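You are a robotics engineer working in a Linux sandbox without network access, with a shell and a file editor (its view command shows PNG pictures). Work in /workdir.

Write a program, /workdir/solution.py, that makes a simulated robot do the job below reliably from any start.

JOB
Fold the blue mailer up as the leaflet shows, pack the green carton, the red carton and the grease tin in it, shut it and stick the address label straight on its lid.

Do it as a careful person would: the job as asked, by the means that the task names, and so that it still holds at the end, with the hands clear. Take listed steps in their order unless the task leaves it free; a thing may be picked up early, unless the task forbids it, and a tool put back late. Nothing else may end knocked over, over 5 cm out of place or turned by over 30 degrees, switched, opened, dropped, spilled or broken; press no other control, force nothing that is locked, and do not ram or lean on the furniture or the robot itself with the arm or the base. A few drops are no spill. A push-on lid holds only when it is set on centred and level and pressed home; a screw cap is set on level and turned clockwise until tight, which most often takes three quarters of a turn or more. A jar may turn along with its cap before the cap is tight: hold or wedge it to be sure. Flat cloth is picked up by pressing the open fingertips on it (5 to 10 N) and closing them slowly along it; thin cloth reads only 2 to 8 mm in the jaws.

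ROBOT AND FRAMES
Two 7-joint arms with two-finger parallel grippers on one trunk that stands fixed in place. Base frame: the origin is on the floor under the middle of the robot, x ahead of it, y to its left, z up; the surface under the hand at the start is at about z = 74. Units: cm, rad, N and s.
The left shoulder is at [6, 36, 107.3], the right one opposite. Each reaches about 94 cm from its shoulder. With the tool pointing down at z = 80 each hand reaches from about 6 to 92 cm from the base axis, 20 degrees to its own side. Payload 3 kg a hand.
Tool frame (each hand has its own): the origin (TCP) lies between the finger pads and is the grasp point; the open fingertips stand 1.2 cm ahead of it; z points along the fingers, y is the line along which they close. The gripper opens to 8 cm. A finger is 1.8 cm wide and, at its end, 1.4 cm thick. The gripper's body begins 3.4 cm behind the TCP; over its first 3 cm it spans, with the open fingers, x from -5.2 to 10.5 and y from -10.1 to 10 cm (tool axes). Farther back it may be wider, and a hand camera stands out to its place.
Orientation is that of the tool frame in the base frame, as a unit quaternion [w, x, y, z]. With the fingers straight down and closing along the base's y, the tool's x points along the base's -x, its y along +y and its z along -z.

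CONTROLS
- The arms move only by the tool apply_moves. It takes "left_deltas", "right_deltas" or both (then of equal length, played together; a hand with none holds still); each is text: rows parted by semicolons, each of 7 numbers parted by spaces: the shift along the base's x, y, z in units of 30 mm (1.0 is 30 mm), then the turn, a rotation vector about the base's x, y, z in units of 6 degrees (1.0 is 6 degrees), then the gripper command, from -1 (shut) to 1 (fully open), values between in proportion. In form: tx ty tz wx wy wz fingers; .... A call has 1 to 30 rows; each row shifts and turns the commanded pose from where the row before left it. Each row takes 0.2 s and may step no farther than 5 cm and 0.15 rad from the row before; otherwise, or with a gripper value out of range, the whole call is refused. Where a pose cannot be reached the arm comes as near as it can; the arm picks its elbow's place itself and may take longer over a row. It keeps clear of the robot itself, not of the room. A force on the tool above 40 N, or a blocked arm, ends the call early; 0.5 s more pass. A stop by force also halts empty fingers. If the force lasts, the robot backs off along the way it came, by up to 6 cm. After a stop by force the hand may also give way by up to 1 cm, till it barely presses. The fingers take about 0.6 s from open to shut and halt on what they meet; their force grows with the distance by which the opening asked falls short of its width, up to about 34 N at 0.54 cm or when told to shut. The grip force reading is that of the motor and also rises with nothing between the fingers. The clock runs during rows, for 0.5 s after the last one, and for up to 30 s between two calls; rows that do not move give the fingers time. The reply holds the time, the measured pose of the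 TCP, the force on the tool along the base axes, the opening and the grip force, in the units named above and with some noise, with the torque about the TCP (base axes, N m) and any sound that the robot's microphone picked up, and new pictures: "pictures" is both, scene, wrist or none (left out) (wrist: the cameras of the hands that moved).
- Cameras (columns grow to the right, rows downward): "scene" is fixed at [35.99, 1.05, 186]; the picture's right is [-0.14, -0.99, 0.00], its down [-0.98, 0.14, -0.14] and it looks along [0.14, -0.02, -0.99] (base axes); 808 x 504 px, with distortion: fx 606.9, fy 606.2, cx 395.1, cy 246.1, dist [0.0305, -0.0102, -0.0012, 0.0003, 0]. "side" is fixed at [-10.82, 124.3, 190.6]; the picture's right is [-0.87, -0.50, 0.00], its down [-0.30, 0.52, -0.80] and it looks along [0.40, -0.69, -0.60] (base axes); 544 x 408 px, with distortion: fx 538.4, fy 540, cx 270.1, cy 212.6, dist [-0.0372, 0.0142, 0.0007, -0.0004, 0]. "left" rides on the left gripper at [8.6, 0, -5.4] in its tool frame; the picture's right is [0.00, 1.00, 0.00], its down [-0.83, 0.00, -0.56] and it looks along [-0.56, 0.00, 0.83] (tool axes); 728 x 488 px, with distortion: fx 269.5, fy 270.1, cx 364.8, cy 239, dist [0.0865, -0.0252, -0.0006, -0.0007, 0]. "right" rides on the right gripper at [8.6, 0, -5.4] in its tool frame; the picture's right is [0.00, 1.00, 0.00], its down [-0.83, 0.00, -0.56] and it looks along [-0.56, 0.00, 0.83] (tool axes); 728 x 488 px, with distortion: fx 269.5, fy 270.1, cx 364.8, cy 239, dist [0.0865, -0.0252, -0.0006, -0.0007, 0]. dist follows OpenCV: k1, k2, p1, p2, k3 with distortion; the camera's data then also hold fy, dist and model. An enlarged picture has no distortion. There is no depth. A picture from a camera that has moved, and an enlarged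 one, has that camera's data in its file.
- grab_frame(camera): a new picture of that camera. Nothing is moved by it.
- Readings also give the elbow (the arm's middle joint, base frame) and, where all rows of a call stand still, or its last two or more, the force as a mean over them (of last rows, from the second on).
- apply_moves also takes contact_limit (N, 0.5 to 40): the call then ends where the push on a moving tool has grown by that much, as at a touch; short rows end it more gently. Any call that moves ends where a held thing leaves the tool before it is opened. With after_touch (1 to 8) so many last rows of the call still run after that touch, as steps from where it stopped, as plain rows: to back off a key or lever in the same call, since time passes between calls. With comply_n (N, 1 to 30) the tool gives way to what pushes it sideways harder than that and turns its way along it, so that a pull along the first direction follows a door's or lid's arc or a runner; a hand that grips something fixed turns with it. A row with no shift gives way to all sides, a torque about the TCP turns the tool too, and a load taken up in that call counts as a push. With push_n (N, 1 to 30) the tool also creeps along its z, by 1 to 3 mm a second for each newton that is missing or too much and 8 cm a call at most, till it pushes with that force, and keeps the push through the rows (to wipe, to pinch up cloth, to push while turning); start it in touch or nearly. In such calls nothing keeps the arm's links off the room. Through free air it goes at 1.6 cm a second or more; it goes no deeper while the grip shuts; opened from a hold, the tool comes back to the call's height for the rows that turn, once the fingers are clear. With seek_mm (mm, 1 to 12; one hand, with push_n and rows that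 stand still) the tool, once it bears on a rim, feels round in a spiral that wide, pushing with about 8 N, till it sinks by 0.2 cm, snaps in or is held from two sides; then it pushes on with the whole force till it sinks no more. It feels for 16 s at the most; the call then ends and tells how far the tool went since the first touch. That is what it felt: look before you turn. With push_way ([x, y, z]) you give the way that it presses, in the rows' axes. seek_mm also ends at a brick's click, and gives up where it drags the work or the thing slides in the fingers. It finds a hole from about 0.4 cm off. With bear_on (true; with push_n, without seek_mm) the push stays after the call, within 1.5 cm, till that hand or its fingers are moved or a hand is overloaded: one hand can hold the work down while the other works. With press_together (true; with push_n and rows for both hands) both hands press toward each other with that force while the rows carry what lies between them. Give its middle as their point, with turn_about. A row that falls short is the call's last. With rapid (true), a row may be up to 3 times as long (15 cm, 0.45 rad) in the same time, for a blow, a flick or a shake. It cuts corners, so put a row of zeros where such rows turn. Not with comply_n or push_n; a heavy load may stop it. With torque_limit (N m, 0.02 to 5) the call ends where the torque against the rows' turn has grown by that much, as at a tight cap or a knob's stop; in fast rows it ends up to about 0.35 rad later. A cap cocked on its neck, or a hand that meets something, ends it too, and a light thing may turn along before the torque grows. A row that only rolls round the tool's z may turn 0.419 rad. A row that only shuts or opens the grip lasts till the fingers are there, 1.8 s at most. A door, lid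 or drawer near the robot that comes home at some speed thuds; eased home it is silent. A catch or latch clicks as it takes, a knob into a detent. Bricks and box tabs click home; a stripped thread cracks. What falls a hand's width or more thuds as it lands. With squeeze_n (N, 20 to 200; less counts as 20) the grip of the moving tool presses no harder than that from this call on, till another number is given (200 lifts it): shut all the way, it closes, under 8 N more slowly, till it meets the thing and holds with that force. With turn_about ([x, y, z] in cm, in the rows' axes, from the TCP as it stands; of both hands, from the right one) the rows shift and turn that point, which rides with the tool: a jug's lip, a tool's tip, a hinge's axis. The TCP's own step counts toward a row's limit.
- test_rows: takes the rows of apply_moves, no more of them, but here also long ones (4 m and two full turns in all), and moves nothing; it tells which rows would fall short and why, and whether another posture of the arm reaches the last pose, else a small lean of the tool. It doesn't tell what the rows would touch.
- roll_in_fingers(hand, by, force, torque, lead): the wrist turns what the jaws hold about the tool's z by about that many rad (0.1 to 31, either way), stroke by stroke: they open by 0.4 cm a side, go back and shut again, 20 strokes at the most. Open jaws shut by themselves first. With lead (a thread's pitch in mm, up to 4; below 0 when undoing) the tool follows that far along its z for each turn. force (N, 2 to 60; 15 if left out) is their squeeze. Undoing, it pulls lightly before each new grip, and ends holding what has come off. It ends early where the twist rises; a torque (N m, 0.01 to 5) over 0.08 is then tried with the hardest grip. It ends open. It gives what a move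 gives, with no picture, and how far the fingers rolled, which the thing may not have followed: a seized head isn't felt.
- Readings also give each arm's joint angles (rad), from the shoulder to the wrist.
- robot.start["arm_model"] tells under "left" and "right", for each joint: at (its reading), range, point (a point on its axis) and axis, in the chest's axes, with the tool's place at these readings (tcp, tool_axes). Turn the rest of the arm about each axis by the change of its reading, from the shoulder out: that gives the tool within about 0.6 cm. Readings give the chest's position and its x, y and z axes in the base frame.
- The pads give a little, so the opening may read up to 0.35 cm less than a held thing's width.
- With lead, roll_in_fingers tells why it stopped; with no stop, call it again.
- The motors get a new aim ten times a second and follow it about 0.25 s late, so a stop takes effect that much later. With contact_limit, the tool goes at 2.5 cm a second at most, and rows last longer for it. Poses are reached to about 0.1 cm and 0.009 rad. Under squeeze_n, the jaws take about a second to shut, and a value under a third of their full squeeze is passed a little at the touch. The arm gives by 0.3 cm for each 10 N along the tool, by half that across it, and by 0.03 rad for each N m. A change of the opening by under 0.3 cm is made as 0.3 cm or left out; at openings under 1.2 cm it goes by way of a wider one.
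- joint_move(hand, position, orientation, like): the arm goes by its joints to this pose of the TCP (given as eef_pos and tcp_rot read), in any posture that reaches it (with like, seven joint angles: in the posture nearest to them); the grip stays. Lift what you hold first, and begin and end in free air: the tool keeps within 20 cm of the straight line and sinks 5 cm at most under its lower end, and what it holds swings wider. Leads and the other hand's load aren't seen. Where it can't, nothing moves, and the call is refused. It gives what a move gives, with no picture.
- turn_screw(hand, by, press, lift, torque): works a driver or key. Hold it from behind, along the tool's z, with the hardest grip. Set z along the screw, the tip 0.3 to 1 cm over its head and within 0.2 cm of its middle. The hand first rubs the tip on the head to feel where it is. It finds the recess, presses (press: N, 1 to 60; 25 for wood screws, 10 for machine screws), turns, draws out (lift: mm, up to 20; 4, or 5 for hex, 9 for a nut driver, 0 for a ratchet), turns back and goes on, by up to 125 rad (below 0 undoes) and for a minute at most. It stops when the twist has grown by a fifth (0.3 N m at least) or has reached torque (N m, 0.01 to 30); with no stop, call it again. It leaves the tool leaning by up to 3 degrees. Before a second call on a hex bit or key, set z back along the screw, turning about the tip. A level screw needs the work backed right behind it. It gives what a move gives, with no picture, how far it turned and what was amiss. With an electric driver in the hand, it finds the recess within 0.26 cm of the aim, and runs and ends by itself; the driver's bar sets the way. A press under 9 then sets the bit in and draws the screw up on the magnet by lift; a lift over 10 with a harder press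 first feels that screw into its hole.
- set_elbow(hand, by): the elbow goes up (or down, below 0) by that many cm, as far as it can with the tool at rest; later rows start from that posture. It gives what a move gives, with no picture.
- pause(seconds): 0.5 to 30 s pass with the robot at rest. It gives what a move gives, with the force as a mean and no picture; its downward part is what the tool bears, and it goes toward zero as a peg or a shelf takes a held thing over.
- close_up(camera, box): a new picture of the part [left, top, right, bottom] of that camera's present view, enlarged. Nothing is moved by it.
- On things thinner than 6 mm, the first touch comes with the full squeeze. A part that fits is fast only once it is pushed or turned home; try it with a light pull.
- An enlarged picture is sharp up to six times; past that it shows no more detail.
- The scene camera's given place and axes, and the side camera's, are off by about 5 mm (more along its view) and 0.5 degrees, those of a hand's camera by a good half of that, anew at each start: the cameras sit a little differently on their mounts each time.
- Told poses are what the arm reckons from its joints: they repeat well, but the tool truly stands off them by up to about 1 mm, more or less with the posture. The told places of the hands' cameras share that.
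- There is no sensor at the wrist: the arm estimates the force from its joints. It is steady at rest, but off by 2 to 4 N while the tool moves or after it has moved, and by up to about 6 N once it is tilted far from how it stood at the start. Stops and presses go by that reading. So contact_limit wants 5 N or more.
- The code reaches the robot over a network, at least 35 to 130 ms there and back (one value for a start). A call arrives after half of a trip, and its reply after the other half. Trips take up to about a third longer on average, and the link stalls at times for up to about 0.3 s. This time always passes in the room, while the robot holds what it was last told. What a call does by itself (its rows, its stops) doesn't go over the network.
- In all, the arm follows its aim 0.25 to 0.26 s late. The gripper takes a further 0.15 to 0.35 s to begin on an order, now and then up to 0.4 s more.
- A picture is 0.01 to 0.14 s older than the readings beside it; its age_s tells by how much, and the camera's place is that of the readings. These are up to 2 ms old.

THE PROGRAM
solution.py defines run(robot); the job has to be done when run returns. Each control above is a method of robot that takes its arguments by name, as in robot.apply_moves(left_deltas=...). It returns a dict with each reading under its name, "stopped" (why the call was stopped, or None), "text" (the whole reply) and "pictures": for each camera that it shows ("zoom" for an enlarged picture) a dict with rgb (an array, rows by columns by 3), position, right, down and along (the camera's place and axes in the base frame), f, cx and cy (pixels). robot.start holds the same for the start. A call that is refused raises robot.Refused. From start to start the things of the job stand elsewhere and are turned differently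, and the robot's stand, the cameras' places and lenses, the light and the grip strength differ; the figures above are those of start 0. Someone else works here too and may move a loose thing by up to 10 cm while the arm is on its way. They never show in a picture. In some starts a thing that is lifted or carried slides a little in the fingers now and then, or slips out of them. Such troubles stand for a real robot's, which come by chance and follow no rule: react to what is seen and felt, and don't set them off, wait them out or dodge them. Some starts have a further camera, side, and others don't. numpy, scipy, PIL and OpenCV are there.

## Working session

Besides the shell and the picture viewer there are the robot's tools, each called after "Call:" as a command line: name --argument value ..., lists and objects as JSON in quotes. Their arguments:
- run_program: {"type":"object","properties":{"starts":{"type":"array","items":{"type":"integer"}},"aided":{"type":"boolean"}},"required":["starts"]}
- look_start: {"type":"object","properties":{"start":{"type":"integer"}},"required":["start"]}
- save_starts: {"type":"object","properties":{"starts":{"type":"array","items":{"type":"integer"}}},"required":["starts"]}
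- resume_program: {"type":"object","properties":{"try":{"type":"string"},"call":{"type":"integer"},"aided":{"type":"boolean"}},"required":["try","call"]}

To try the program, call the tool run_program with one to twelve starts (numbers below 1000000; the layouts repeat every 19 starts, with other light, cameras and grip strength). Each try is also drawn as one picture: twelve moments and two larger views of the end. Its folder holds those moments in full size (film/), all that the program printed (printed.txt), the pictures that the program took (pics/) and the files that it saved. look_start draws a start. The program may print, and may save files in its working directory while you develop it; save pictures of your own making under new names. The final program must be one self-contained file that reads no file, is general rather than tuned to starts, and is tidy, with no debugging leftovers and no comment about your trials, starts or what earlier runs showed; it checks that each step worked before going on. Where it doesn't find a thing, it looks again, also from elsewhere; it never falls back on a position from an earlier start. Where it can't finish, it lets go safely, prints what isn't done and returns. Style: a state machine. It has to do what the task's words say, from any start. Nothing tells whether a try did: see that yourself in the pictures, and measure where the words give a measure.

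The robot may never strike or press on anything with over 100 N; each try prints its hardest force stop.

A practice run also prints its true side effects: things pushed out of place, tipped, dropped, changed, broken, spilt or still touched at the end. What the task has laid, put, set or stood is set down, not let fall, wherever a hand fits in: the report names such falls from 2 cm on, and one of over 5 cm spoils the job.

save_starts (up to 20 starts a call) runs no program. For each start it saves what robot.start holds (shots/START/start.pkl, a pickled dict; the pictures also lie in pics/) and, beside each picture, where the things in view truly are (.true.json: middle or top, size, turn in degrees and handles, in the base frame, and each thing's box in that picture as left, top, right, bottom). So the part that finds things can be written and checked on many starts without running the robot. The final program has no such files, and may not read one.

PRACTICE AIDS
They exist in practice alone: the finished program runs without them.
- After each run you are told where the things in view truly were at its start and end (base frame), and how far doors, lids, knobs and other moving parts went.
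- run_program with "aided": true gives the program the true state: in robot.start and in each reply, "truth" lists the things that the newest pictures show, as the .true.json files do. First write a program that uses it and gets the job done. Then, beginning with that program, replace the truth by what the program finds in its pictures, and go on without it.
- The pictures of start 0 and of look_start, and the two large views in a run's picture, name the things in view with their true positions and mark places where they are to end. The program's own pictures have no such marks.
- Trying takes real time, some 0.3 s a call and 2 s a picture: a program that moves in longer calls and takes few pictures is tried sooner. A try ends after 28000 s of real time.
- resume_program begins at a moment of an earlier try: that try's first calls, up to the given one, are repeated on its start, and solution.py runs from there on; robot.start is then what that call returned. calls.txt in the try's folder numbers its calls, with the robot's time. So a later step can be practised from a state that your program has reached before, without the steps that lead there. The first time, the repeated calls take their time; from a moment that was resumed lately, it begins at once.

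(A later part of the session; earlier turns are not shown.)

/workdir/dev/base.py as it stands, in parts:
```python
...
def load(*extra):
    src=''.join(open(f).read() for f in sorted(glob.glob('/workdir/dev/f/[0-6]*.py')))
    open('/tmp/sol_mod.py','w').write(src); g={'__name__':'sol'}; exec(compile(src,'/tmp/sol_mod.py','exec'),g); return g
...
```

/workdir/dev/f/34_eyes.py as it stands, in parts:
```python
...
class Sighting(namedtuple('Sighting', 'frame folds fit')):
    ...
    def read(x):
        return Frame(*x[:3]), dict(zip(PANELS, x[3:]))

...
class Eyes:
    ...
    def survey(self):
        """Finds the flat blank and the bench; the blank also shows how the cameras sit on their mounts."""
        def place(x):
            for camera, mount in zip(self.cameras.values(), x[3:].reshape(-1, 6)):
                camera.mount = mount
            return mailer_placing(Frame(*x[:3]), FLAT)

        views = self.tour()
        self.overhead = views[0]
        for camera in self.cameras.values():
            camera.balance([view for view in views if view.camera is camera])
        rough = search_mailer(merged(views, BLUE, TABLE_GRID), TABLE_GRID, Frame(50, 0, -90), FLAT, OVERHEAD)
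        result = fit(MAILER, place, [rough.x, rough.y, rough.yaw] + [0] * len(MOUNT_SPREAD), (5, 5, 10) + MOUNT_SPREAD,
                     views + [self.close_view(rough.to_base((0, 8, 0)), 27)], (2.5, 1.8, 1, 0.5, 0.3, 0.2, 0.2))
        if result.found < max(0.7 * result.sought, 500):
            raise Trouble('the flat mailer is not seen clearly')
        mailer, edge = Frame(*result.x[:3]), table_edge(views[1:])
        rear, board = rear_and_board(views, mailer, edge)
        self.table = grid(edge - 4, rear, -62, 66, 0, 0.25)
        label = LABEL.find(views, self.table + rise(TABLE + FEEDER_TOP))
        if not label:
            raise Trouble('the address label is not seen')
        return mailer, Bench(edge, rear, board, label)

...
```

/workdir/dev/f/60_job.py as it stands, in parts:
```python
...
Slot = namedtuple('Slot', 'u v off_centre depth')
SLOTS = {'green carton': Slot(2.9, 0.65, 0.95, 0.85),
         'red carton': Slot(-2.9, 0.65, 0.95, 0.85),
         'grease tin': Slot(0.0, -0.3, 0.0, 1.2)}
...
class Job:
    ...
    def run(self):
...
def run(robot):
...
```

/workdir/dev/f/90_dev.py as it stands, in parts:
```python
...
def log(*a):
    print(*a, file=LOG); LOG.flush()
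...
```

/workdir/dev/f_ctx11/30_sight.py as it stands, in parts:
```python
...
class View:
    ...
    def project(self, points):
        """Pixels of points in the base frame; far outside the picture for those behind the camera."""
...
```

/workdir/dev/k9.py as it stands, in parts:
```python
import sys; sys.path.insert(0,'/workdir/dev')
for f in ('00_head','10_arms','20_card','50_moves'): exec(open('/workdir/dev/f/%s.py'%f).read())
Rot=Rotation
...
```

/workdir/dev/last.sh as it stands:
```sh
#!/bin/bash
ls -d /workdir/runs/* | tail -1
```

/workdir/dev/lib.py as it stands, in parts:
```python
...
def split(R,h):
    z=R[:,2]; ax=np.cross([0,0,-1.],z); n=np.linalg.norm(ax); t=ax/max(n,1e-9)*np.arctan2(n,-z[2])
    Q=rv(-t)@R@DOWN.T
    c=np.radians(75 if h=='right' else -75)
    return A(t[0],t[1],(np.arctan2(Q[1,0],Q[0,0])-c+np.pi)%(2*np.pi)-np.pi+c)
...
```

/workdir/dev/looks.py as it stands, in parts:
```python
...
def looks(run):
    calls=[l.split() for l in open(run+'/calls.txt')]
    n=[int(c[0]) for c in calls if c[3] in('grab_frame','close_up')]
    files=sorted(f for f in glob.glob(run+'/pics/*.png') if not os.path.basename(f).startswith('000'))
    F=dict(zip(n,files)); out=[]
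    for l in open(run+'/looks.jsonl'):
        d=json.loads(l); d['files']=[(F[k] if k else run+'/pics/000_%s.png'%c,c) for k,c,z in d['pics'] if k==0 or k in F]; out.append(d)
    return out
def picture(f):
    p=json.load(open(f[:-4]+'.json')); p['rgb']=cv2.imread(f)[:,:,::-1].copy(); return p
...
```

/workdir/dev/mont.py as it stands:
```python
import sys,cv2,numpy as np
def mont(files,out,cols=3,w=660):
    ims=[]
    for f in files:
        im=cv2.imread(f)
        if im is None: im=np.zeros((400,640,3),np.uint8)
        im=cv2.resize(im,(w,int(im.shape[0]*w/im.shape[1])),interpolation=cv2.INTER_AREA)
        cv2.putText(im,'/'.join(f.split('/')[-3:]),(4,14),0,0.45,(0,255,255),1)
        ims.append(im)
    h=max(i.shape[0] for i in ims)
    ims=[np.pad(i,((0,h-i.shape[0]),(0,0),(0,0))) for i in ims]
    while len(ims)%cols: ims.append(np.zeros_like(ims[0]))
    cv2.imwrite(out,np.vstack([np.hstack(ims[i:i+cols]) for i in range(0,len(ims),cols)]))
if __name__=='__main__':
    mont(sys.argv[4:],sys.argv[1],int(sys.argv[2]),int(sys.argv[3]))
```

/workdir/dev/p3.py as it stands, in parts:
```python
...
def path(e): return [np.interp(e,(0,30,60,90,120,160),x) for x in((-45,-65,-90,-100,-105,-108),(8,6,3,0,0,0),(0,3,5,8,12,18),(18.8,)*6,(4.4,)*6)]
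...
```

```bash
cd /workdir; for s in 35 19 21 25 26; do echo "-- $s"; grep 'FIND grease' runs/105_start$s/log.txt | cut -c1-140 | head -7; done; cat dev/f/30_sight.py
```

```text
-- 35
      FIND grease tin 3 (array([51.13, 39.38, 76.46]), np.float64(-109.9)) ([51.1, 39.3, 75.6], -110.0, 0)
      FIND grease tin 2 None ([51.1, 39.3, 75.6], -110.0, 0)
      FIND grease tin 3 (array([51.14, 39.41, 76.55]), np.float64(-110.3)) ([51.1, 39.3, 75.6], -110.0, 0)
      FIND grease tin 2 None ([51.1, 39.3, 75.6], -110.0, 0)
      FIND grease tin 3 (array([51.13, 39.38, 76.51]), np.float64(-110.3)) ([51.1, 39.3, 75.6], -110.0, 0)
      FIND grease tin 2 None ([51.1, 39.3, 75.6], -110.0, 0)
      FIND grease tin 3 (array([51.14, 39.41, 76.54]), np.float64(-110.2)) ([51.1, 39.3, 75.6], -110.0, 0)
-- 19
      FIND grease tin 3 (array([47.78, 37.65, 76.4 ]), np.float64(-99.4)) ([47.9, 37.7, 75.6], -100.0, 0)
      FIND grease tin 2 None ([47.9, 37.7, 75.6], -100.0, 0)
      FIND grease tin 3 (array([47.77, 37.65, 76.39]), np.float64(-99.8)) ([47.9, 37.7, 75.6], -100.0, 0)
      FIND grease tin 2 None ([47.9, 37.7, 75.6], -100.0, 0)
      FIND grease tin 3 (array([47.78, 37.63, 76.42]), np.float64(-99.9)) ([47.9, 37.7, 75.6], -100.0, 0)
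      FIND grease tin 2 None ([47.9, 37.7, 75.6], -100.0, 0)
      FIND grease tin 3 (array([47.78, 37.64, 76.41]), np.float64(-99.8)) ([47.9, 37.7, 75.6], -100.0, 0)
-- 21
      FIND grease tin 3 (array([66.65, 26.35, 76.38]), np.float64(-93.2)) ([66.8, 26.3, 75.6], 86.0, 0)
      FIND grease tin 2 (array([66.61, 26.38, 76.37]), np.float64(-93.1)) ([66.8, 26.3, 75.6], 86.0, 0)
      FIND grease tin 2 (array([66.78, 26.3 , 76.47]), np.float64(-91.8)) ([66.8, 26.3, 75.6], 86.0, 0)
      FIND grease tin 3 None ([49.3, 18.7, 74.8], -106.0, 0)
      FIND grease tin 5 None ([49.3, 18.7, 74.8], -106.0, 0)
      FIND grease tin 3 None ([49.3, 18.7, 74.8], -106.0, 0)
      FIND grease tin 5 None ([49.3, 18.7, 74.8], -106.0, 0)
-- 25
      FIND grease tin 3 (array([67.93, 46.56, 76.36]), np.float64(-92.0)) ([68.0, 46.6, 75.6], -93.0, 0)
      FIND grease tin 2 (array([67.9 , 46.59, 76.4 ]), np.float64(-92.1)) ([68.0, 46.6, 75.6], -93.0, 0)
      FIND grease tin 2 (array([67.95, 46.55, 76.56]), np.float64(-91.8)) ([68.0, 46.6, 75.6], -93.0, 0)
      FIND grease tin 3 (array([64.8 , 42.7 , 76.55]), np.float64(-68.0)) ([64.9, 42.8, 75.6], -67.0, 0)
      FIND grease tin 2 (array([64.85, 42.76, 76.42]), np.float64(-67.4)) ([64.9, 42.8, 75.6], -67.0, 0)
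      FIND grease tin 2 (array([64.94, 42.76, 76.56]), np.float64(-67.7)) ([64.9, 42.8, 75.6], -67.0, 0)
      FIND grease tin 3 (array([51.42,  2.29, 77.06]), np.float64(-86.9)) ([56.7, 0.1, 76.7], 113.0, 0)
-- 26
      FIND grease tin 3 (array([73.64, 41.12, 76.42]), np.float64(-100.5)) ([73.8, 41.2, 75.6], 79.0, 0)
      FIND grease tin 2 (array([73.62, 41.1 , 76.45]), np.float64(-100.5)) ([73.8, 41.2, 75.6], 79.0, 0)
      FIND grease tin 2 None ([73.8, 41.2, 75.6], 79.0, 0)
      FIND grease tin 3 (array([73.61, 41.09, 76.47]), np.float64(-100.5)) ([73.8, 41.2, 75.6], 79.0, 0)
      FIND grease tin 2 (array([73.62, 41.09, 76.45]), np.float64(-100.5)) ([73.8, 41.2, 75.6], 79.0, 0)
      FIND grease tin 2 None ([73.8, 41.2, 75.6], 79.0, 0)
      FIND grease tin 3 (array([73.61, 41.09, 76.47]), np.float64(-100.6)) ([73.8, 41.2, 75.6], 79.0, 0)
# ---------------------------------------------------------------- pictures

def ramp(values, low, high):
    return np.clip((values - low) / (high - low), 0, 1)


# For each colour: how much a pixel has of it (1 surely, 0 surely not, between for greys), told from
# its blue tint, its green tint and its lightness; and the channel mix that drops across its edges.
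Colour = namedtuple('Colour', 'share mix')
BLUE = Colour(lambda blue, green, light: ramp(blue - 2 * np.maximum(green - 0.2, 0), -0.4, 0.7), (-1, 0, 1))
GREEN = Colour(lambda blue, green, light: ramp(green, 0.05, 0.35) * ramp(blue - 1.2 * green, 0.6, 0.3), (-1, 1, 0))
RED = Colour(lambda blue, green, light: ramp(-green, 0.1, 0.4), (1, -1, 0))
WHITE = Colour(lambda blue, green, light: ramp(light, -0.5, 0.1) * ramp(np.abs(blue), 0.4, 0.2), (0, 0, 1))
WOOD = Colour(lambda blue, green, light: ramp(-blue, 0.15, 0.3) * ramp(np.abs(green), 0.25, 0.15), (1, 0, -1))


class Camera:
    """What is learnt about a camera: its colour cast, and its mount's error (a shift and a turn in its axes)."""

    def __init__(self):
        self.cast, self.mount = 0.0, np.zeros(6)

    def balance(self, views):
        """Sets the cast so that the table's wood gets its usual tint."""
        self.cast = 0.0
        blue = np.concatenate([view.tints()[0][::4, ::4].ravel() for view in views])
        self.cast = float(np.median(blue[(blue > -0.9) & (blue < -0.2)])) + 0.45


class View:
    """A picture with its camera."""

    def __init__(self, picture, camera):
        self.camera, self.rgb = camera, picture['rgb'].astype(np.float32)
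        self.told_position = vec(*picture['position'])
        self.told_axes = np.array([picture['right'], picture['down'], picture['along']], float)
        self.focal = vec(picture['f'], picture.get('fy', picture['f']))
        self.centre = vec(picture['cx'], picture['cy'])
        self.dist = vec(*picture['dist']) if picture.get('dist') is not None else np.zeros(5)
        self.size = vec(*self.rgb.shape[1::-1])
        self.shares = {}

    @property
    def position(self):
        return self.told_position + self.camera.mount[:3] @ self.told_axes

    def project(self, points):
        """Pixels of points in the base frame; far outside the picture for those behind the camera."""
        seen = (np.asarray(points, float) - self.position) @ (rot(self.camera.mount[3:]) @ self.told_axes).T
        flat = seen[..., :2] / np.maximum(seen[..., 2:], 1e-3)
        x, y = flat[..., 0], flat[..., 1]
        k1, k2, p1, p2, k3 = self.dist
        r2 = x * x + y * y
        gain = 1 + r2 * (k1 + r2 * (k2 + r2 * k3))
        bent = np.stack([x * gain + 2 * p1 * x * y + p2 * (r2 + 2 * x * x),
                         y * gain + p1 * (r2 + 2 * y * y) + 2 * p2 * x * y], -1)
        return np.where(r2[..., None] < 2.9, self.centre + self.focal * bent, -1e4)

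    def shows(self, pixels, margin=0):
        return ((pixels >= margin) & (pixels <= self.size - 1 - margin)).all(-1)

    def tints(self):
        red, green, blue = cv2.split(np.log(cv2.GaussianBlur(self.rgb, (0, 0), 0.6) + 8))
        return blue - red - self.camera.cast, green - (red + blue) / 2, green - np.percentile(green[::8, ::8], 60)

    def share(self, colour):
        if colour not in self.shares:
            self.shares[colour] = colour.share(*self.tints()).astype(np.float32)
        return self.shares[colour]

    def plan(self, colour, points):
        """The colour's share at a grid of points; NaN where they are out of the picture."""
        pixels = self.project(points)
        return np.where(self.shows(pixels), sample(self.share(colour), pixels), np.nan)


def sample(image, pixels):
    return cv2.remap(image, pixels.astype(np.float32), None, cv2.INTER_LINEAR, borderMode=cv2.BORDER_REPLICATE)


def grid(x0, x1, y0, y1, z, cell):
    """Points on a level plane: x grows along the rows, y down the columns."""
    x, y = np.meshgrid(np.arange(x0, x1, cell), np.arange(y0, y1, cell))
    return np.stack([x, y, np.full_like(x, z)], -1)


# ---------------------------------------------------------------- fitting shapes to pictures

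def unit(vectors):
    return vectors / np.linalg.norm(vectors, axis=-1, keepdims=True)


class Shape:
    """The flat convex plates of a thing that have one colour, with samples along their edges.

    A placing of it is each plate's turn and shift into the base frame. Plates of no thickness
    show their upper face only. creases gives a plate's parent and a point and a way of their hinge.
    """

    def __init__(self, colour, outlines, thickness=0.0, creases=(), spacing=0.5):
        self.colour, self.thickness = colour, thickness
        self.borders = np.tile(vec(0, 0, -1), (len(outlines), max(map(len, outlines)), 1))
        rows = []
        for index, outline in enumerate(outlines):
            if cv2.contourArea(np.float32(outline), True) < 0:
                outline = outline[::-1]
            for edge, (start, end) in enumerate(zip(outline, np.roll(outline, -1, 0))):
                way, count = unit(end - start), max(int(np.linalg.norm(end - start) / spacing), 1)
                self.borders[index, edge] = way[1], -way[0], way[0] * start[1] - way[1] * start[0]
                rows += [(*(start + (end - start) * (i + 0.5) / count), *way, index, index, 0) for i in range(count)]
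        rows = np.array(rows)
        self.rim = [rows[rows[:, 4] == index, :2] for index in range(len(outlines))]
        if creases:                                             # on a blank, edges between plates are not cut
            beyond = rows[:, :2] + 0.1 * rows[:, [3, 2]] * (1, -1)
            rows = rows[~self.within(beyond[None]).any(0)]
        hinges = [(*(point + along * way), *way, index, parent, side)
                  for index, parent, point, way, half in creases
                  for along in np.arange(0.3 - half, half, spacing) for side in (1, -1)]
        rows = np.vstack([rows] + hinges)
        self.points = np.c_[rows[:, :2], np.full(len(rows), thickness / 2)]
        self.ways = np.c_[rows[:, 2:4], np.zeros(len(rows))]
        self.plate, self.parent, self.side = rows[:, 4:].astype(int).T

    def within(self, spots):
        return (spots @ self.borders[..., :2].transpose(0, 2, 1) + self.borders[:, None, :, 2] <= 0).all(-1)

    def first_hit(self, placing, eye, points):
        """The plate that the ray to each point meets first, or -1."""
        R, t = placing
        start = (eye - t)[:, None] @ R - rise(self.thickness / 2)
        ways = (points - eye) @ R
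        share = -start[..., 2] / (ways[..., 2] + 1e-9)
        hit = self.within(start[..., :2] + share[..., None] * ways[..., :2]) & (share > 0)
        if not self.thickness:
            hit &= start[..., 2] > 0
        return np.where(hit.any(0), np.where(hit, share, np.inf).argmin(0), -1)

    def edges(self, placing, view):
        """The samples at which the colour must end in this view: plate, place on it, pixel, way out, cm a pixel."""
        R, t = (part[self.plate] for part in placing)
        middle, way = np.einsum('nij,nj->ni', R, self.points) + t, np.einsum('nij,nj->ni', R, self.ways)
        toward = view.position - middle
        cell = np.linalg.norm(toward, axis=1) / view.focal[0]
        toward, cut = unit(toward), self.side == 0
        face = np.sign((toward * R[..., 2]).sum(1))
        out = unit(np.cross(way, toward)) * np.where(cut, face, self.side)[:, None]
        points = middle + self.thickness * np.where(cut[:, None], R[..., 2] * face[:, None] / 2, 0.6 * out)
        margin = (self.thickness * np.where(cut, 0.5, 0.9) + 2 * cell)[:, None]
        outer, inner, shallow, deep = (self.first_hit(placing, view.position, points + shift * out) for shift in (
            margin, -margin, -0.9 * self.thickness, -margin - 3 * cell[:, None]))
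        in_sight = ((inner == self.plate) | (inner == self.parent)) & (cut | ((shallow == inner) & (deep == inner)))
        bare_core = cut & (self.thickness * (np.cross(way, R[..., 2]) * toward).sum(1) > 1.2 * cell)
        pixels = view.project(points)
        used = in_sight & ((outer < 0) | bare_core) & view.shows(pixels, 4)
        along = unit(view.project(points[used] + 0.05 * way[used]) - pixels[used] + 1e-9)
        normals = along[:, ::-1] * (1, -1)
        step = ((view.project(points[used] + 0.05 * out[used]) - pixels[used]) * normals).sum(1)
        return (self.plate[used], np.einsum('nji,nj->ni', R[used], (points - t)[used]), pixels[used],
                normals * np.sign(step)[:, None], 0.05 / np.maximum(np.abs(step), 1e-3))

    def outlines(self, placing, eye):
        """The rims, in the base frame, of the plates that can be seen from there."""
        return [np.c_[rim, np.full(len(rim), self.thickness / 2)] @ R.T + t
                for rim, R, t in zip(self.rim, *placing) if self.thickness or (eye - t) @ R[:, 2] > 0]


def find_edges(view, colour, pixels, normals, reach):
    """Along each normal, within reach pixels: how far off the colour ends, and how clearly (0 to 1)."""
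    step = np.maximum(reach / 16, 1)
    offsets = np.arange(-19, 20) * step[:, None]
    lines = pixels[:, None] + offsets[..., None] * normals[:, None]
    aside = (normals[:, ::-1] * (1, -1))[:, None]
    share, level = (sum(sample(image, lines + shift * aside) for shift in (-2, -1, 0, 1, 2)) / 5
                    for image in (view.share(colour), view.rgb ** 2))
    inside, outside = (share[:, 1:-5] + share[:, 2:-4]) / 2, (share[:, 4:-2] + share[:, 5:-1]) / 2
    distance = np.abs(offsets[:, 3:-3]) / reach[:, None]
    drop = (inside - outside) * (inside > 0.7) * (distance <= 1) * view.shows(lines[:, 3:-3], 2)
    rows, best = np.arange(len(pixels)), (drop * (1 - 0.5 * distance)).argmax(1)
    near = best[:, None] + np.arange(1, 5)
    fall = np.maximum(-np.diff(level @ colour.mix, axis=1)[rows[:, None], near], 0) ** 2 + 1e-6
    return ((fall * (near - 18.5)).sum(1) / fall.sum(1)) * step, ramp(drop[rows, best], 0.2, 0.7)


class Fit(namedtuple('Fit', 'x found sought clearest')):
    """The fitted values; how many edge samples were found of those sought, and how many in the best view."""

    def merit(self):
        return self.found - 0.25 * self.sought


def fit(shape, place, x, spread, views, reaches):
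    """Adjusts the values x, which place turns into a placing, till the shape's edges lie on those in the views."""
    x = prior = vec(*x)
    spread = vec(*spread)
    for reach in reaches:
        placing = place(x)
        seen = [(view, *shape.edges(placing, view)) for view in views]
        seen = [part for part in seen if len(part[1])]
        if not seen:
            return Fit(x, 0, 0, 0)

        def across(values):
            R, t = place(values)
            return np.concatenate([
                (view.project(np.einsum('nij,nj->ni', R[plate], points) + t[plate]) * normals).sum(1)
                for view, plate, points, _, normals, _ in seen])

        gaps, clear = np.hstack([find_edges(view, shape.colour, pixels, normals, np.maximum(reach / cell, 3))
                                 for view, _, _, pixels, normals, cell in seen])
        cell = np.concatenate([part[5] for part in seen])
        noise = np.hypot(0.4, 0.1 / cell)
        slopes = (np.stack([across(x + 0.01 * step) for step in np.eye(len(x))], 1) - across(x)[:, None]) / 0.01
        change = np.zeros(len(x))
        for scale in (1, 0.6, 0.4, 0.3, 0.3):
            miss = (gaps - slopes @ change) / np.maximum(scale * reach / cell, 1.3 * noise)
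            weights = clear / (1 + miss ** 2) ** 2 / (8 * noise ** 2)
            change = np.linalg.solve(slopes.T * weights @ slopes + np.diag(spread ** -2),
                                     slopes.T * weights @ gaps + (prior - x) / spread ** 2)
        x = x + change
    place(x)
    found = (clear > 0.2) & (np.abs(gaps - slopes @ change) < 1.5 * noise)
    by_view = np.split(found, np.cumsum([len(part[1]) for part in seen]))
    return Fit(x, found.sum(), len(found), max(map(np.sum, by_view)))


def silhouette(rims, shape):
    """A mask of the outlines, which are given in pixels."""
    mask = np.zeros(shape, np.uint8)
    for rim in rims:
        cv2.fillPoly(mask, [np.round(rim * 16).astype(np.int32)], 1, shift=4)
    return mask


def search(evidence, points, outlines_at, yaws, ring):
    """The x, y and yaw at which outlines best enclose the evidence at a grid of points, and how well (1 at best)."""
    cell, best = points[0, 1, 0] - points[0, 0, 0], (-np.inf,)
    for yaw in yaws:
        rims = outlines_at(yaw)
        half = int((np.abs(np.vstack(rims)).max() + ring) / cell) + 2
        inside = silhouette([rim / cell + half for rim in rims], (2 * half + 1,) * 2)
        around = cv2.dilate(inside, np.ones((2 * int(ring / cell) + 1,) * 2, np.uint8)) - inside
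        scores = cv2.filter2D(np.float32(evidence), -1, inside / inside.sum() - 1.5 * around / around.sum(),
                              borderType=cv2.BORDER_REPLICATE)
        best = max(best, (scores.max(), *points.reshape(-1, 3)[scores.argmax(), :2], yaw))
    return best[1:], best[0]


def cover(shape, placing, views):
    """How well the shape's silhouette covers its colour in the views, in about square cm."""
    total = 0.0
    for view in views:
        rims = [view.project(rim) for rim in shape.outlines(placing, view.position)]
        share = view.share(shape.colour)
        mask = silhouette([rim for rim in rims if rim.min() > -4e3], share.shape)
        cell = np.linalg.norm(placing[1][0] - view.position) / view.focal[0]
        total += (cv2.mean(share, mask)[0] - 0.6) * cv2.countNonZero(mask) * cell ** 2
    return total
```

```bash
cd /workdir; ls dev/*.py | tr '\n' ' '; python3 - <<'E'
import json
for s in (35,19,21,26,25):
    R=[json.loads(l) for l in open(f'runs/105_start{s}/looks.jsonl')]
    R=[r for r in R if r['kind']=='find' and r['name']=='grease tin']
    print(s,[r['pics'] for r in R[:8]])
E
ls runs/105_start19/pics | tail -8; grep 'FIND grease\|^==\|TROUBLE' runs/105_start25/log.txt | cut -c1-140 | sed -n '/FIND grease/,$p' | head -40
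```

```text
dev/base.py dev/c1.py dev/d1.py dev/d2.py dev/e1.py dev/e10.py dev/e11.py dev/e12.py dev/e13.py dev/e14.py dev/e15.py dev/e16.py dev/e17.py dev/e18.py dev/e19.py dev/e2.py dev/e20.py dev/e21.py dev/e22.py dev/e23.py dev/e24.py dev/e25.py dev/e26.py dev/e27.py dev/e28.py dev/e29.py dev/e3.py dev/e30.py dev/e31.py dev/e32.py dev/e33.py dev/e34.py dev/e35.py dev/e36.py dev/e37.py dev/e38.py dev/e39.py dev/e4.py dev/e40.py dev/e5.py dev/e6.py dev/e7.py dev/e8.py dev/e9.py dev/ed.py dev/fake.py dev/geo.py dev/geo1.py dev/k1.py dev/k2.py dev/k3.py dev/k4.py dev/k5.py dev/k6.py dev/k7.py dev/k8.py dev/k9.py dev/kin.py dev/lay.py dev/layouts.py dev/lib.py dev/looks.py dev/mont.py dev/old_30_eyes.py dev/p1.py dev/p2.py dev/p3.py dev/p4.py dev/p5.py dev/p6.py dev/plan.py dev/res.py dev/st.py dev/t1.py dev/t10.py dev/t11.py dev/t12.py dev/t13.py dev/t14.py dev/t2.py dev/t3.py dev/t4.py dev/t5.py dev/t6.py dev/t7.py dev/t8.py dev/t9.py dev/vis.py 35 [[[227, 'scene', True], [228, 'left', False], [229, 'right', False]], [[231, 'scene', True], [232, 'left', False]], [[238, 'scene', True], [239, 'left', False], [240, 'right', False], [241, 'scene', True], [242, 'left', False], [243, 'right', False]], [[245, 'scene', True], [246, 'left', False]], [[252, 'scene', True], [253, 'left', False], [254, 'right', False], [255, 'scene', True], [256, 'left', False], [257, 'right', False]], [[259, 'scene', True], [260, 'left', False]], [[266, 'scene', True], [267, 'left', False], [268, 'right', False], [269, 'scene', True], [270, 'left', False], [271, 'right', False]], [[273, 'scene', True], [274, 'left', False]]]
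19 [[[251, 'scene', True], [252, 'left', False], [253, 'right', False]], [[255, 'scene', True], [256, 'left', False]], [[262, 'scene', True], [263, 'left', False], [264, 'right', False], [265, 'scene', True], [266, 'left', False], [267, 'right', False]], [[269, 'scene', True], [270, 'left', False]], [[276, 'scene', True], [277, 'left', False], [278, 'right', False], [279, 'scene', True], [280, 'left', False], [281, 'right', False]], [[283, 'scene', True], [284, 'left', False]], [[290, 'scene', True], [291, 'left', False], [292, 'right', False], [293, 'scene', True], [294, 'left', False], [295, 'right', False]], [[297, 'scene', True], [298, 'left', False]]]
21 [[[208, 'scene', True], [209, 'left', False], [210, 'right', False]], [[212, 'scene', True], [213, 'left', False]], [[215, 'scene', True], [216, 'left', False]], [[228, 'scene', True], [229, 'left', False], [230, 'right', False], [231, 'scene', True], [232, 'left', False], [233, 'right', False]], [[235, 'scene', False], [236, 'left', False], [237, 'right', False], [239, 'left', False], [240, 'right', False]], [[244, 'scene', True], [245, 'left', False], [246, 'right', False], [247, 'scene', True], [248, 'left', False], [249, 'right', False]], [[251, 'scene', False], [252, 'left', False], [253, 'right', False], [255, 'left', False], [256, 'right', False]], [[260, 'scene', True], [261, 'left', False], [262, 'right', False], [263, 'scene', True], [264, 'left', False], [265, 'right', False]]]
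26 [[[242, 'scene', True], [243, 'left', False], [244, 'right', False]], [[246, 'scene', True], [247, 'left', False]], [[249, 'scene', True], [250, 'left', False]], [[256, 'scene', True], [257, 'left', False], [258, 'right', False], [259, 'scene', True], [260, 'left', False], [261, 'right', False]], [[263, 'scene', True], [264, 'left', False]], [[266, 'scene', True], [267, 'left', False]], [[273, 'scene', True], [274, 'left', False], [275, 'right', False], [276, 'scene', True], [277, 'left', False], [278, 'right', False]], [[280, 'scene', True], [281, 'left', False]]]
25 [[[217, 'scene', True], [218, 'left', False], [219, 'right', False]], [[221, 'scene', True], [222, 'left', False]], [[224, 'scene', True], [225, 'left', False]], [[236, 'scene', True], [237, 'left', False], [238, 'right', False], [239, 'scene', True], [240, 'left', False], [241, 'right', False]], [[243, 'scene', True], [244, 'left', False]], [[246, 'scene', True], [247, 'left', False]], [[262, 'scene', True], [263, 'left', False], [264, 'right', False], [265, 'scene', True], [266, 'left', False], [267, 'right', False]], [[269, 'scene', True], [270, 'left', False]]]
438_left.json
438_left.png
444_zoom.json
444_zoom.png
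445_left.json
445_left.png
446_right.json
446_right.png
      FIND grease tin 3 (array([67.93, 46.56, 76.36]), np.float64(-92.0)) ([68.0, 46.6, 75.6], -93.0, 0)
      FIND grease tin 2 (array([67.9 , 46.59, 76.4 ]), np.float64(-92.1)) ([68.0, 46.6, 75.6], -93.0, 0)
      FIND grease tin 2 (array([67.95, 46.55, 76.56]), np.float64(-91.8)) ([68.0, 46.6, 75.6], -93.0, 0)
== place call 229
TROUBLE the grease tin has slipped out of the left hand
== recover call 230
== place call 238
== pick call 238
      FIND grease tin 3 (array([64.8 , 42.7 , 76.55]), np.float64(-68.0)) ([64.9, 42.8, 75.6], -67.0, 0)
      FIND grease tin 2 (array([64.85, 42.76, 76.42]), np.float64(-67.4)) ([64.9, 42.8, 75.6], -67.0, 0)
      FIND grease tin 2 (array([64.94, 42.76, 76.56]), np.float64(-67.7)) ([64.9, 42.8, 75.6], -67.0, 0)
== place call 251
== pick call 264
      FIND grease tin 3 (array([51.42,  2.29, 77.06]), np.float64(-86.9)) ([56.7, 0.1, 76.7], 113.0, 0)
      FIND grease tin 2 (array([56.58,  0.15, 77.29]), np.float64(-68.9)) ([56.7, 0.1, 76.7], 113.0, 0)
      FIND grease tin 2 None ([57.8, 0.1, 78.2], 112.0, 16)
TROUBLE the grease tin does not stay in sight and in place
== recover call 273
== pick call 281
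      FIND grease tin 3 (array([51.43,  1.86, 77.31]), np.float64(-86.5)) ([57.1, 0.1, 76.7], 113.0, 0)
      FIND grease tin 2 (array([56.99,  0.12, 77.56]), np.float64(-68.6)) ([57.1, 0.1, 76.7], 113.0, 0)
      FIND grease tin 2 None ([58.3, 0.2, 78.3], 112.0, 18)
TROUBLE the grease tin does not stay in sight and in place
== recover call 290
== pick call 298
      FIND grease tin 3 (array([57.47,  0.1 , 77.55]), np.float64(-68.3)) ([57.4, 0.2, 76.7], 113.0, 0)
== pick call 301
== wing call 301
== wing call 315
== wing call 329
== crease_tuck call 329
== shut call 343
== shut call 375
== take_label call 375
TROUBLE the label is not in the right hand
== recover call 385
== take_label call 394
TROUBLE the label is not in the right hand
== recover call 404
== take_label call 413
```

```bash
cd /workdir; cat dev/looks.py | head -60
```

```text
import json,glob,os,re,cv2,numpy as np
def looks(run):
    calls=[l.split() for l in open(run+'/calls.txt')]
    n=[int(c[0]) for c in calls if c[3] in('grab_frame','close_up')]
    files=sorted(f for f in glob.glob(run+'/pics/*.png') if not os.path.basename(f).startswith('000'))
    F=dict(zip(n,files)); out=[]
    for l in open(run+'/looks.jsonl'):
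        d=json.loads(l); d['files']=[(F[k] if k else run+'/pics/000_%s.png'%c,c) for k,c,z in d['pics'] if k==0 or k in F]; out.append(d)
    return out
def picture(f):
    p=json.load(open(f[:-4]+'.json')); p['rgb']=cv2.imread(f)[:,:,::-1].copy(); return p
if __name__=='__main__':
    import sys
    for i,d in enumerate(looks(sys.argv[1])):
        if len(sys.argv)<3 or re.search(sys.argv[2],d['where']): print(i,d['kind'],re.sub(r'look:\d+<','',d['where']),*[os.path.basename(f) for f,c in d['files']])
```

```bash
cd /workdir; python3 - <<'E'
import sys; sys.path.insert(0,'dev')
from looks import *
fs=[]
for s,i in ((35,1),(19,1),(26,2),(21,3),(25,6)):
    R=[r for r in looks(f'runs/105_start{s}') if r['kind']=='find' and r['name']=='grease tin']
    f=[x for x,c in R[i]['files']]
    fs+= f[-2:] if i<3 else f[-3:-1]
    print(s,f)
import subprocess
subprocess.run(['python3','dev/mont.py','v/m1.png','4','500',*fs])
E
```

```text
35 ['runs/105_start35/pics/266_zoom.png', 'runs/105_start35/pics/267_left.png']
19 ['runs/105_start19/pics/292_zoom.png', 'runs/105_start19/pics/293_left.png']
26 ['runs/105_start26/pics/285_zoom.png', 'runs/105_start26/pics/286_left.png']
21 ['runs/105_start21/pics/264_zoom.png', 'runs/105_start21/pics/265_left.png', 'runs/105_start21/pics/266_right.png', 'runs/105_start21/pics/267_zoom.png', 'runs/105_start21/pics/268_left.png', 'runs/105_start21/pics/269_right.png']
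25 ['runs/105_start25/pics/299_zoom.png', 'runs/105_start25/pics/300_left.png', 'runs/105_start25/pics/301_right.png', 'runs/105_start25/pics/302_zoom.png', 'runs/105_start25/pics/303_left.png', 'runs/105_start25/pics/304_right.png']
```

View /workdir/v/m1.png

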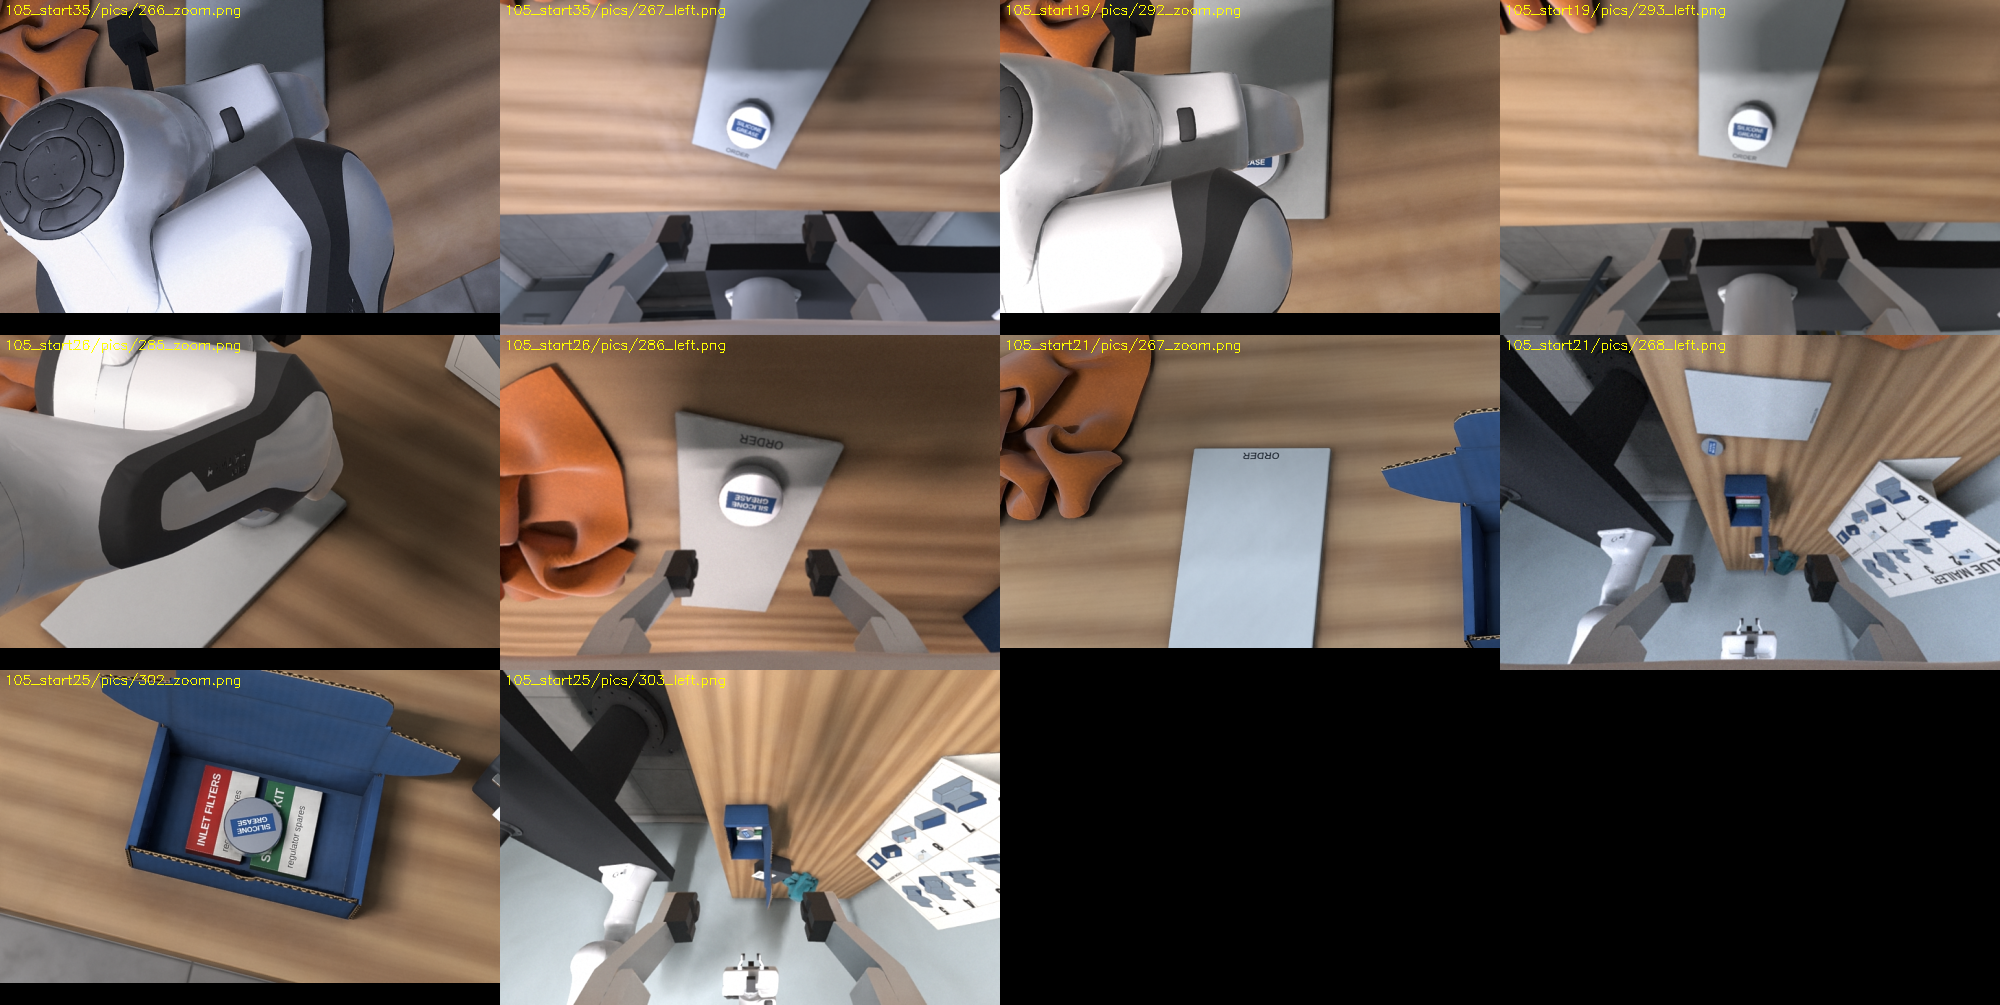

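```bash
cd /workdir; cat > dev/tinset.py <<'E'
import sys,pickle; sys.path.insert(0,'/workdir/dev')
from looks import *
def load_code():
    g={}
    for f in ('00_head','10_arms','20_card','30_sight','32_eyes','34_eyes'): exec(open('/workdir/dev/f/%s.py'%f).read(),g)
    return g
def records(name):
    out=[]
    for run in sorted(glob.glob('/workdir/runs/*')):
        if not os.path.exists(run+'/looks.jsonl') or not os.path.exists(run+'/log.txt'): continue
        cal=[l for l in open(run+'/log.txt') if l.startswith('CAL')]
        if not cal: continue
        cal=cal[0][4:]; i=cal.index('} [')+1; cams=json.loads(cal[:i]); B=json.loads(cal[i:])
        try: L=looks(run)
        except Exception as e: continue
        seen=set()
        for d in L:
            if d['kind']=='find' and d['name']==name and name in d['truth'] and d['files']:
                t=d['truth'][name]; f=d['files']
                whole='zoom' not in f[0][0]
                if not whole:
                    k=max(i for i,(x,c) in enumerate(f) if c=='scene'); f=f[k:]
                key=(tuple(t['centre']),len(f),tuple(np.round(json.load(open(f[1][0][:-4]+'.json'))['position'])))
                if key in seen: continue
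                seen.add(key)
                out.append(dict(run=os.path.basename(run),files=f,cams=cams,B=B,t=t,near=d['near'],whole=whole,truth=d['truth']))
    return out
def views_of(g,r):
    cams={}
    for n,c in r['cams'].items():
        cams[n]=g['Camera'](); cams[n].cast=c[0]; cams[n].mount=np.array(c[1:])
    return [g['View'](picture(f),cams[c]) for f,c in r['files']]
if __name__=='__main__':
    for n in ('grease tin','green carton','red carton','address label'):
        R=records(n); print(n,len(R),len({r['run'] for r in R})); pickle.dump(R,open('/workdir/dev/set_%s.pkl'%n.split()[0],'wb'))
    g=load_code(); R=pickle.load(open('/workdir/dev/set_grease.pkl','rb')); tiles=[]
    for r in R[::2]:
        c=np.array(r['t']['centre'])+(0,0,.8); P=g['around']((0,0,0),4,.1)@g['rot_z'](r['t']['yaw']).T+c
        for v in views_of(g,r)[:2]:
            tiles.append(g['sample'](v.rgb,v.project(P))[::-1].astype('uint8'))
    tiles=tiles[:160]; tiles+=[tiles[0]*0]*(-len(tiles)%20)
    cv2.imwrite('/workdir/v/m1.png',np.vstack([np.hstack(tiles[i:i+20]) for i in range(0,len(tiles),20)])[:,:,::-1])
E
python3 dev/tinset.py
```

```text
grease tin 79 18
green carton 72 18
red carton 76 18Traceback (most recent call last):
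  File "/workdir/dev/tinset.py", line 35, in <module>
    R=records(n); print(n,len(R),len({r['run'] for r in R})); pickle.dump(R,open('/workdir/dev/set_%s.pkl'%n.split()[0],'wb'))
  File "/workdir/dev/tinset.py", line 23, in records
    key=(tuple(t['centre']),len(f),tuple(np.round(json.load(open(f[1][0][:-4]+'.json'))['position'])))
                                                                 ~^^^
IndexError: list index out of range
```

View /workdir/v/m1.png

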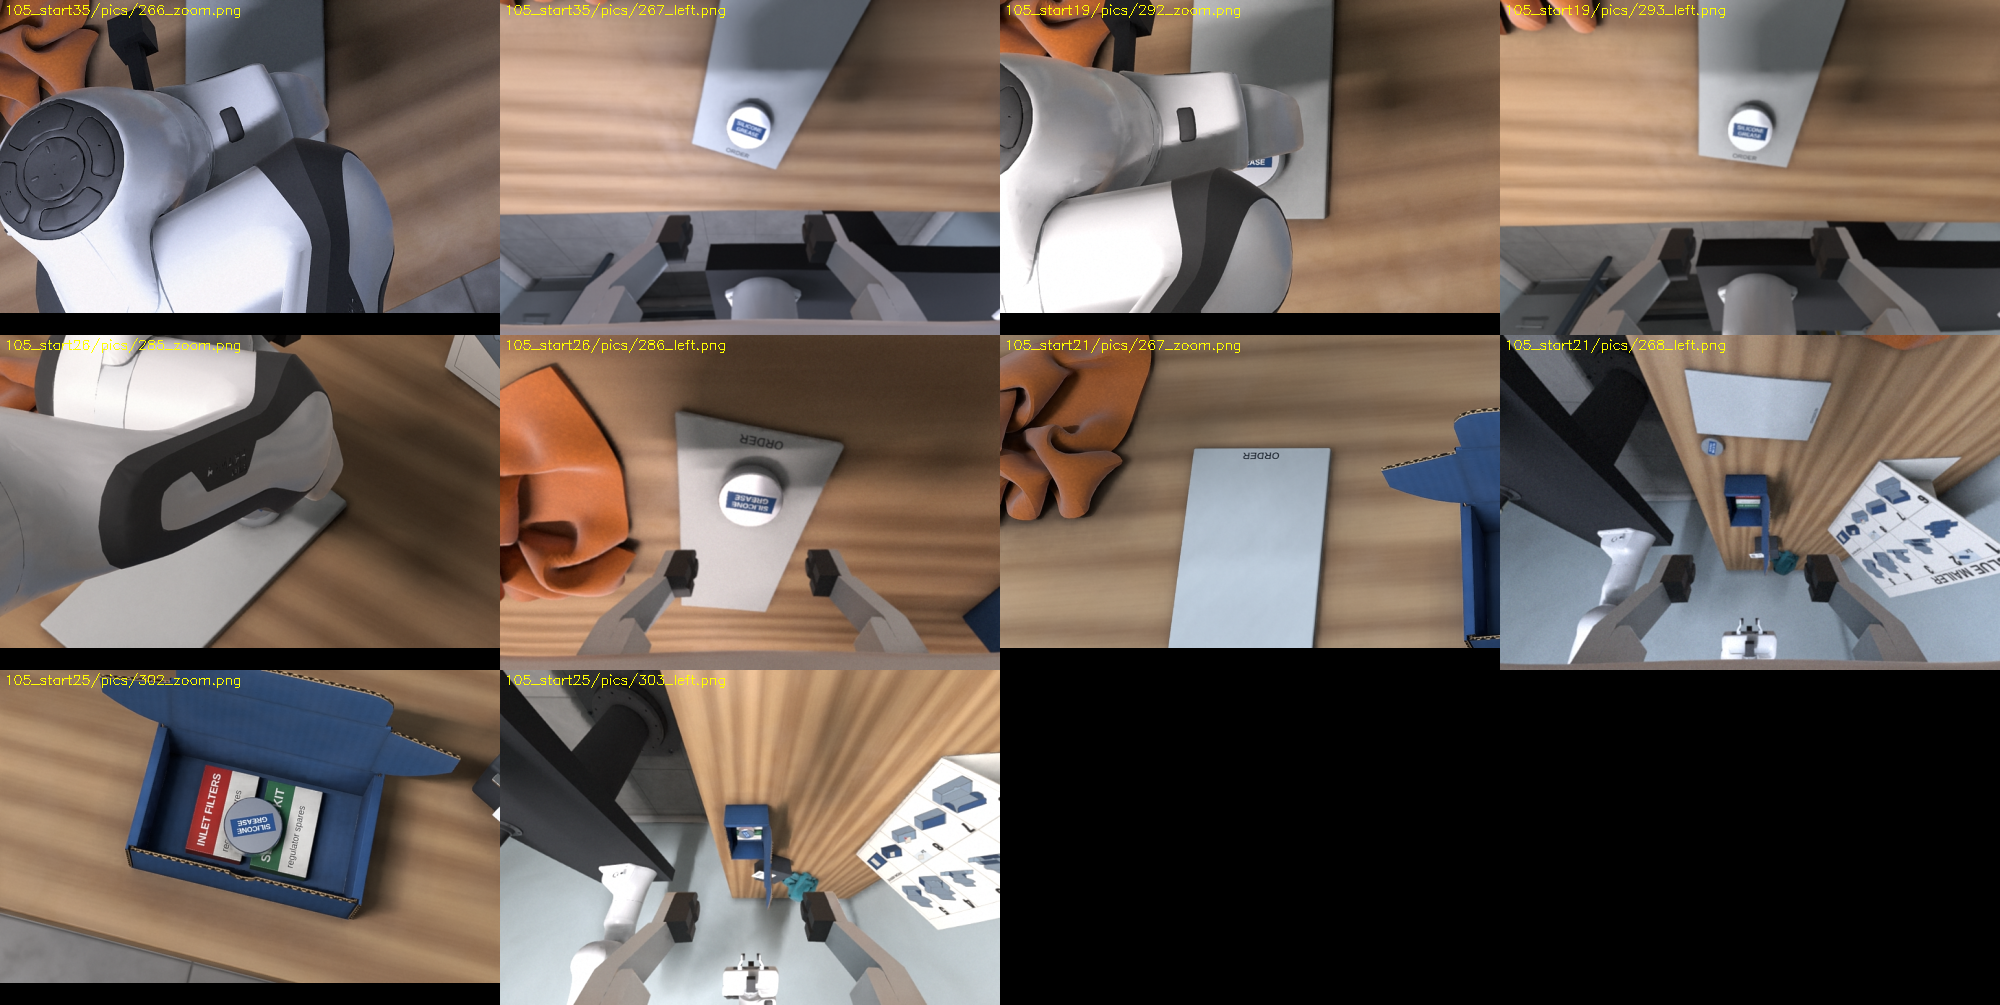

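```bash
cd /workdir; sed -i "s/and d\['files'\]:/and len(d['files'])>1:/; s/key=(tuple(t\['centre'\]),len(f),tuple(np.round(json.load(open(f\[1\]/key=(tuple(t['centre']),len(f),tuple(np.round(json.load(open(f[min(1,len(f)-1)]/" dev/tinset.py; python3 dev/tinset.py && echo ok
```

```text
grease tin 79 18
green carton 72 18
red carton 76 18
address label 132 28
ok
```

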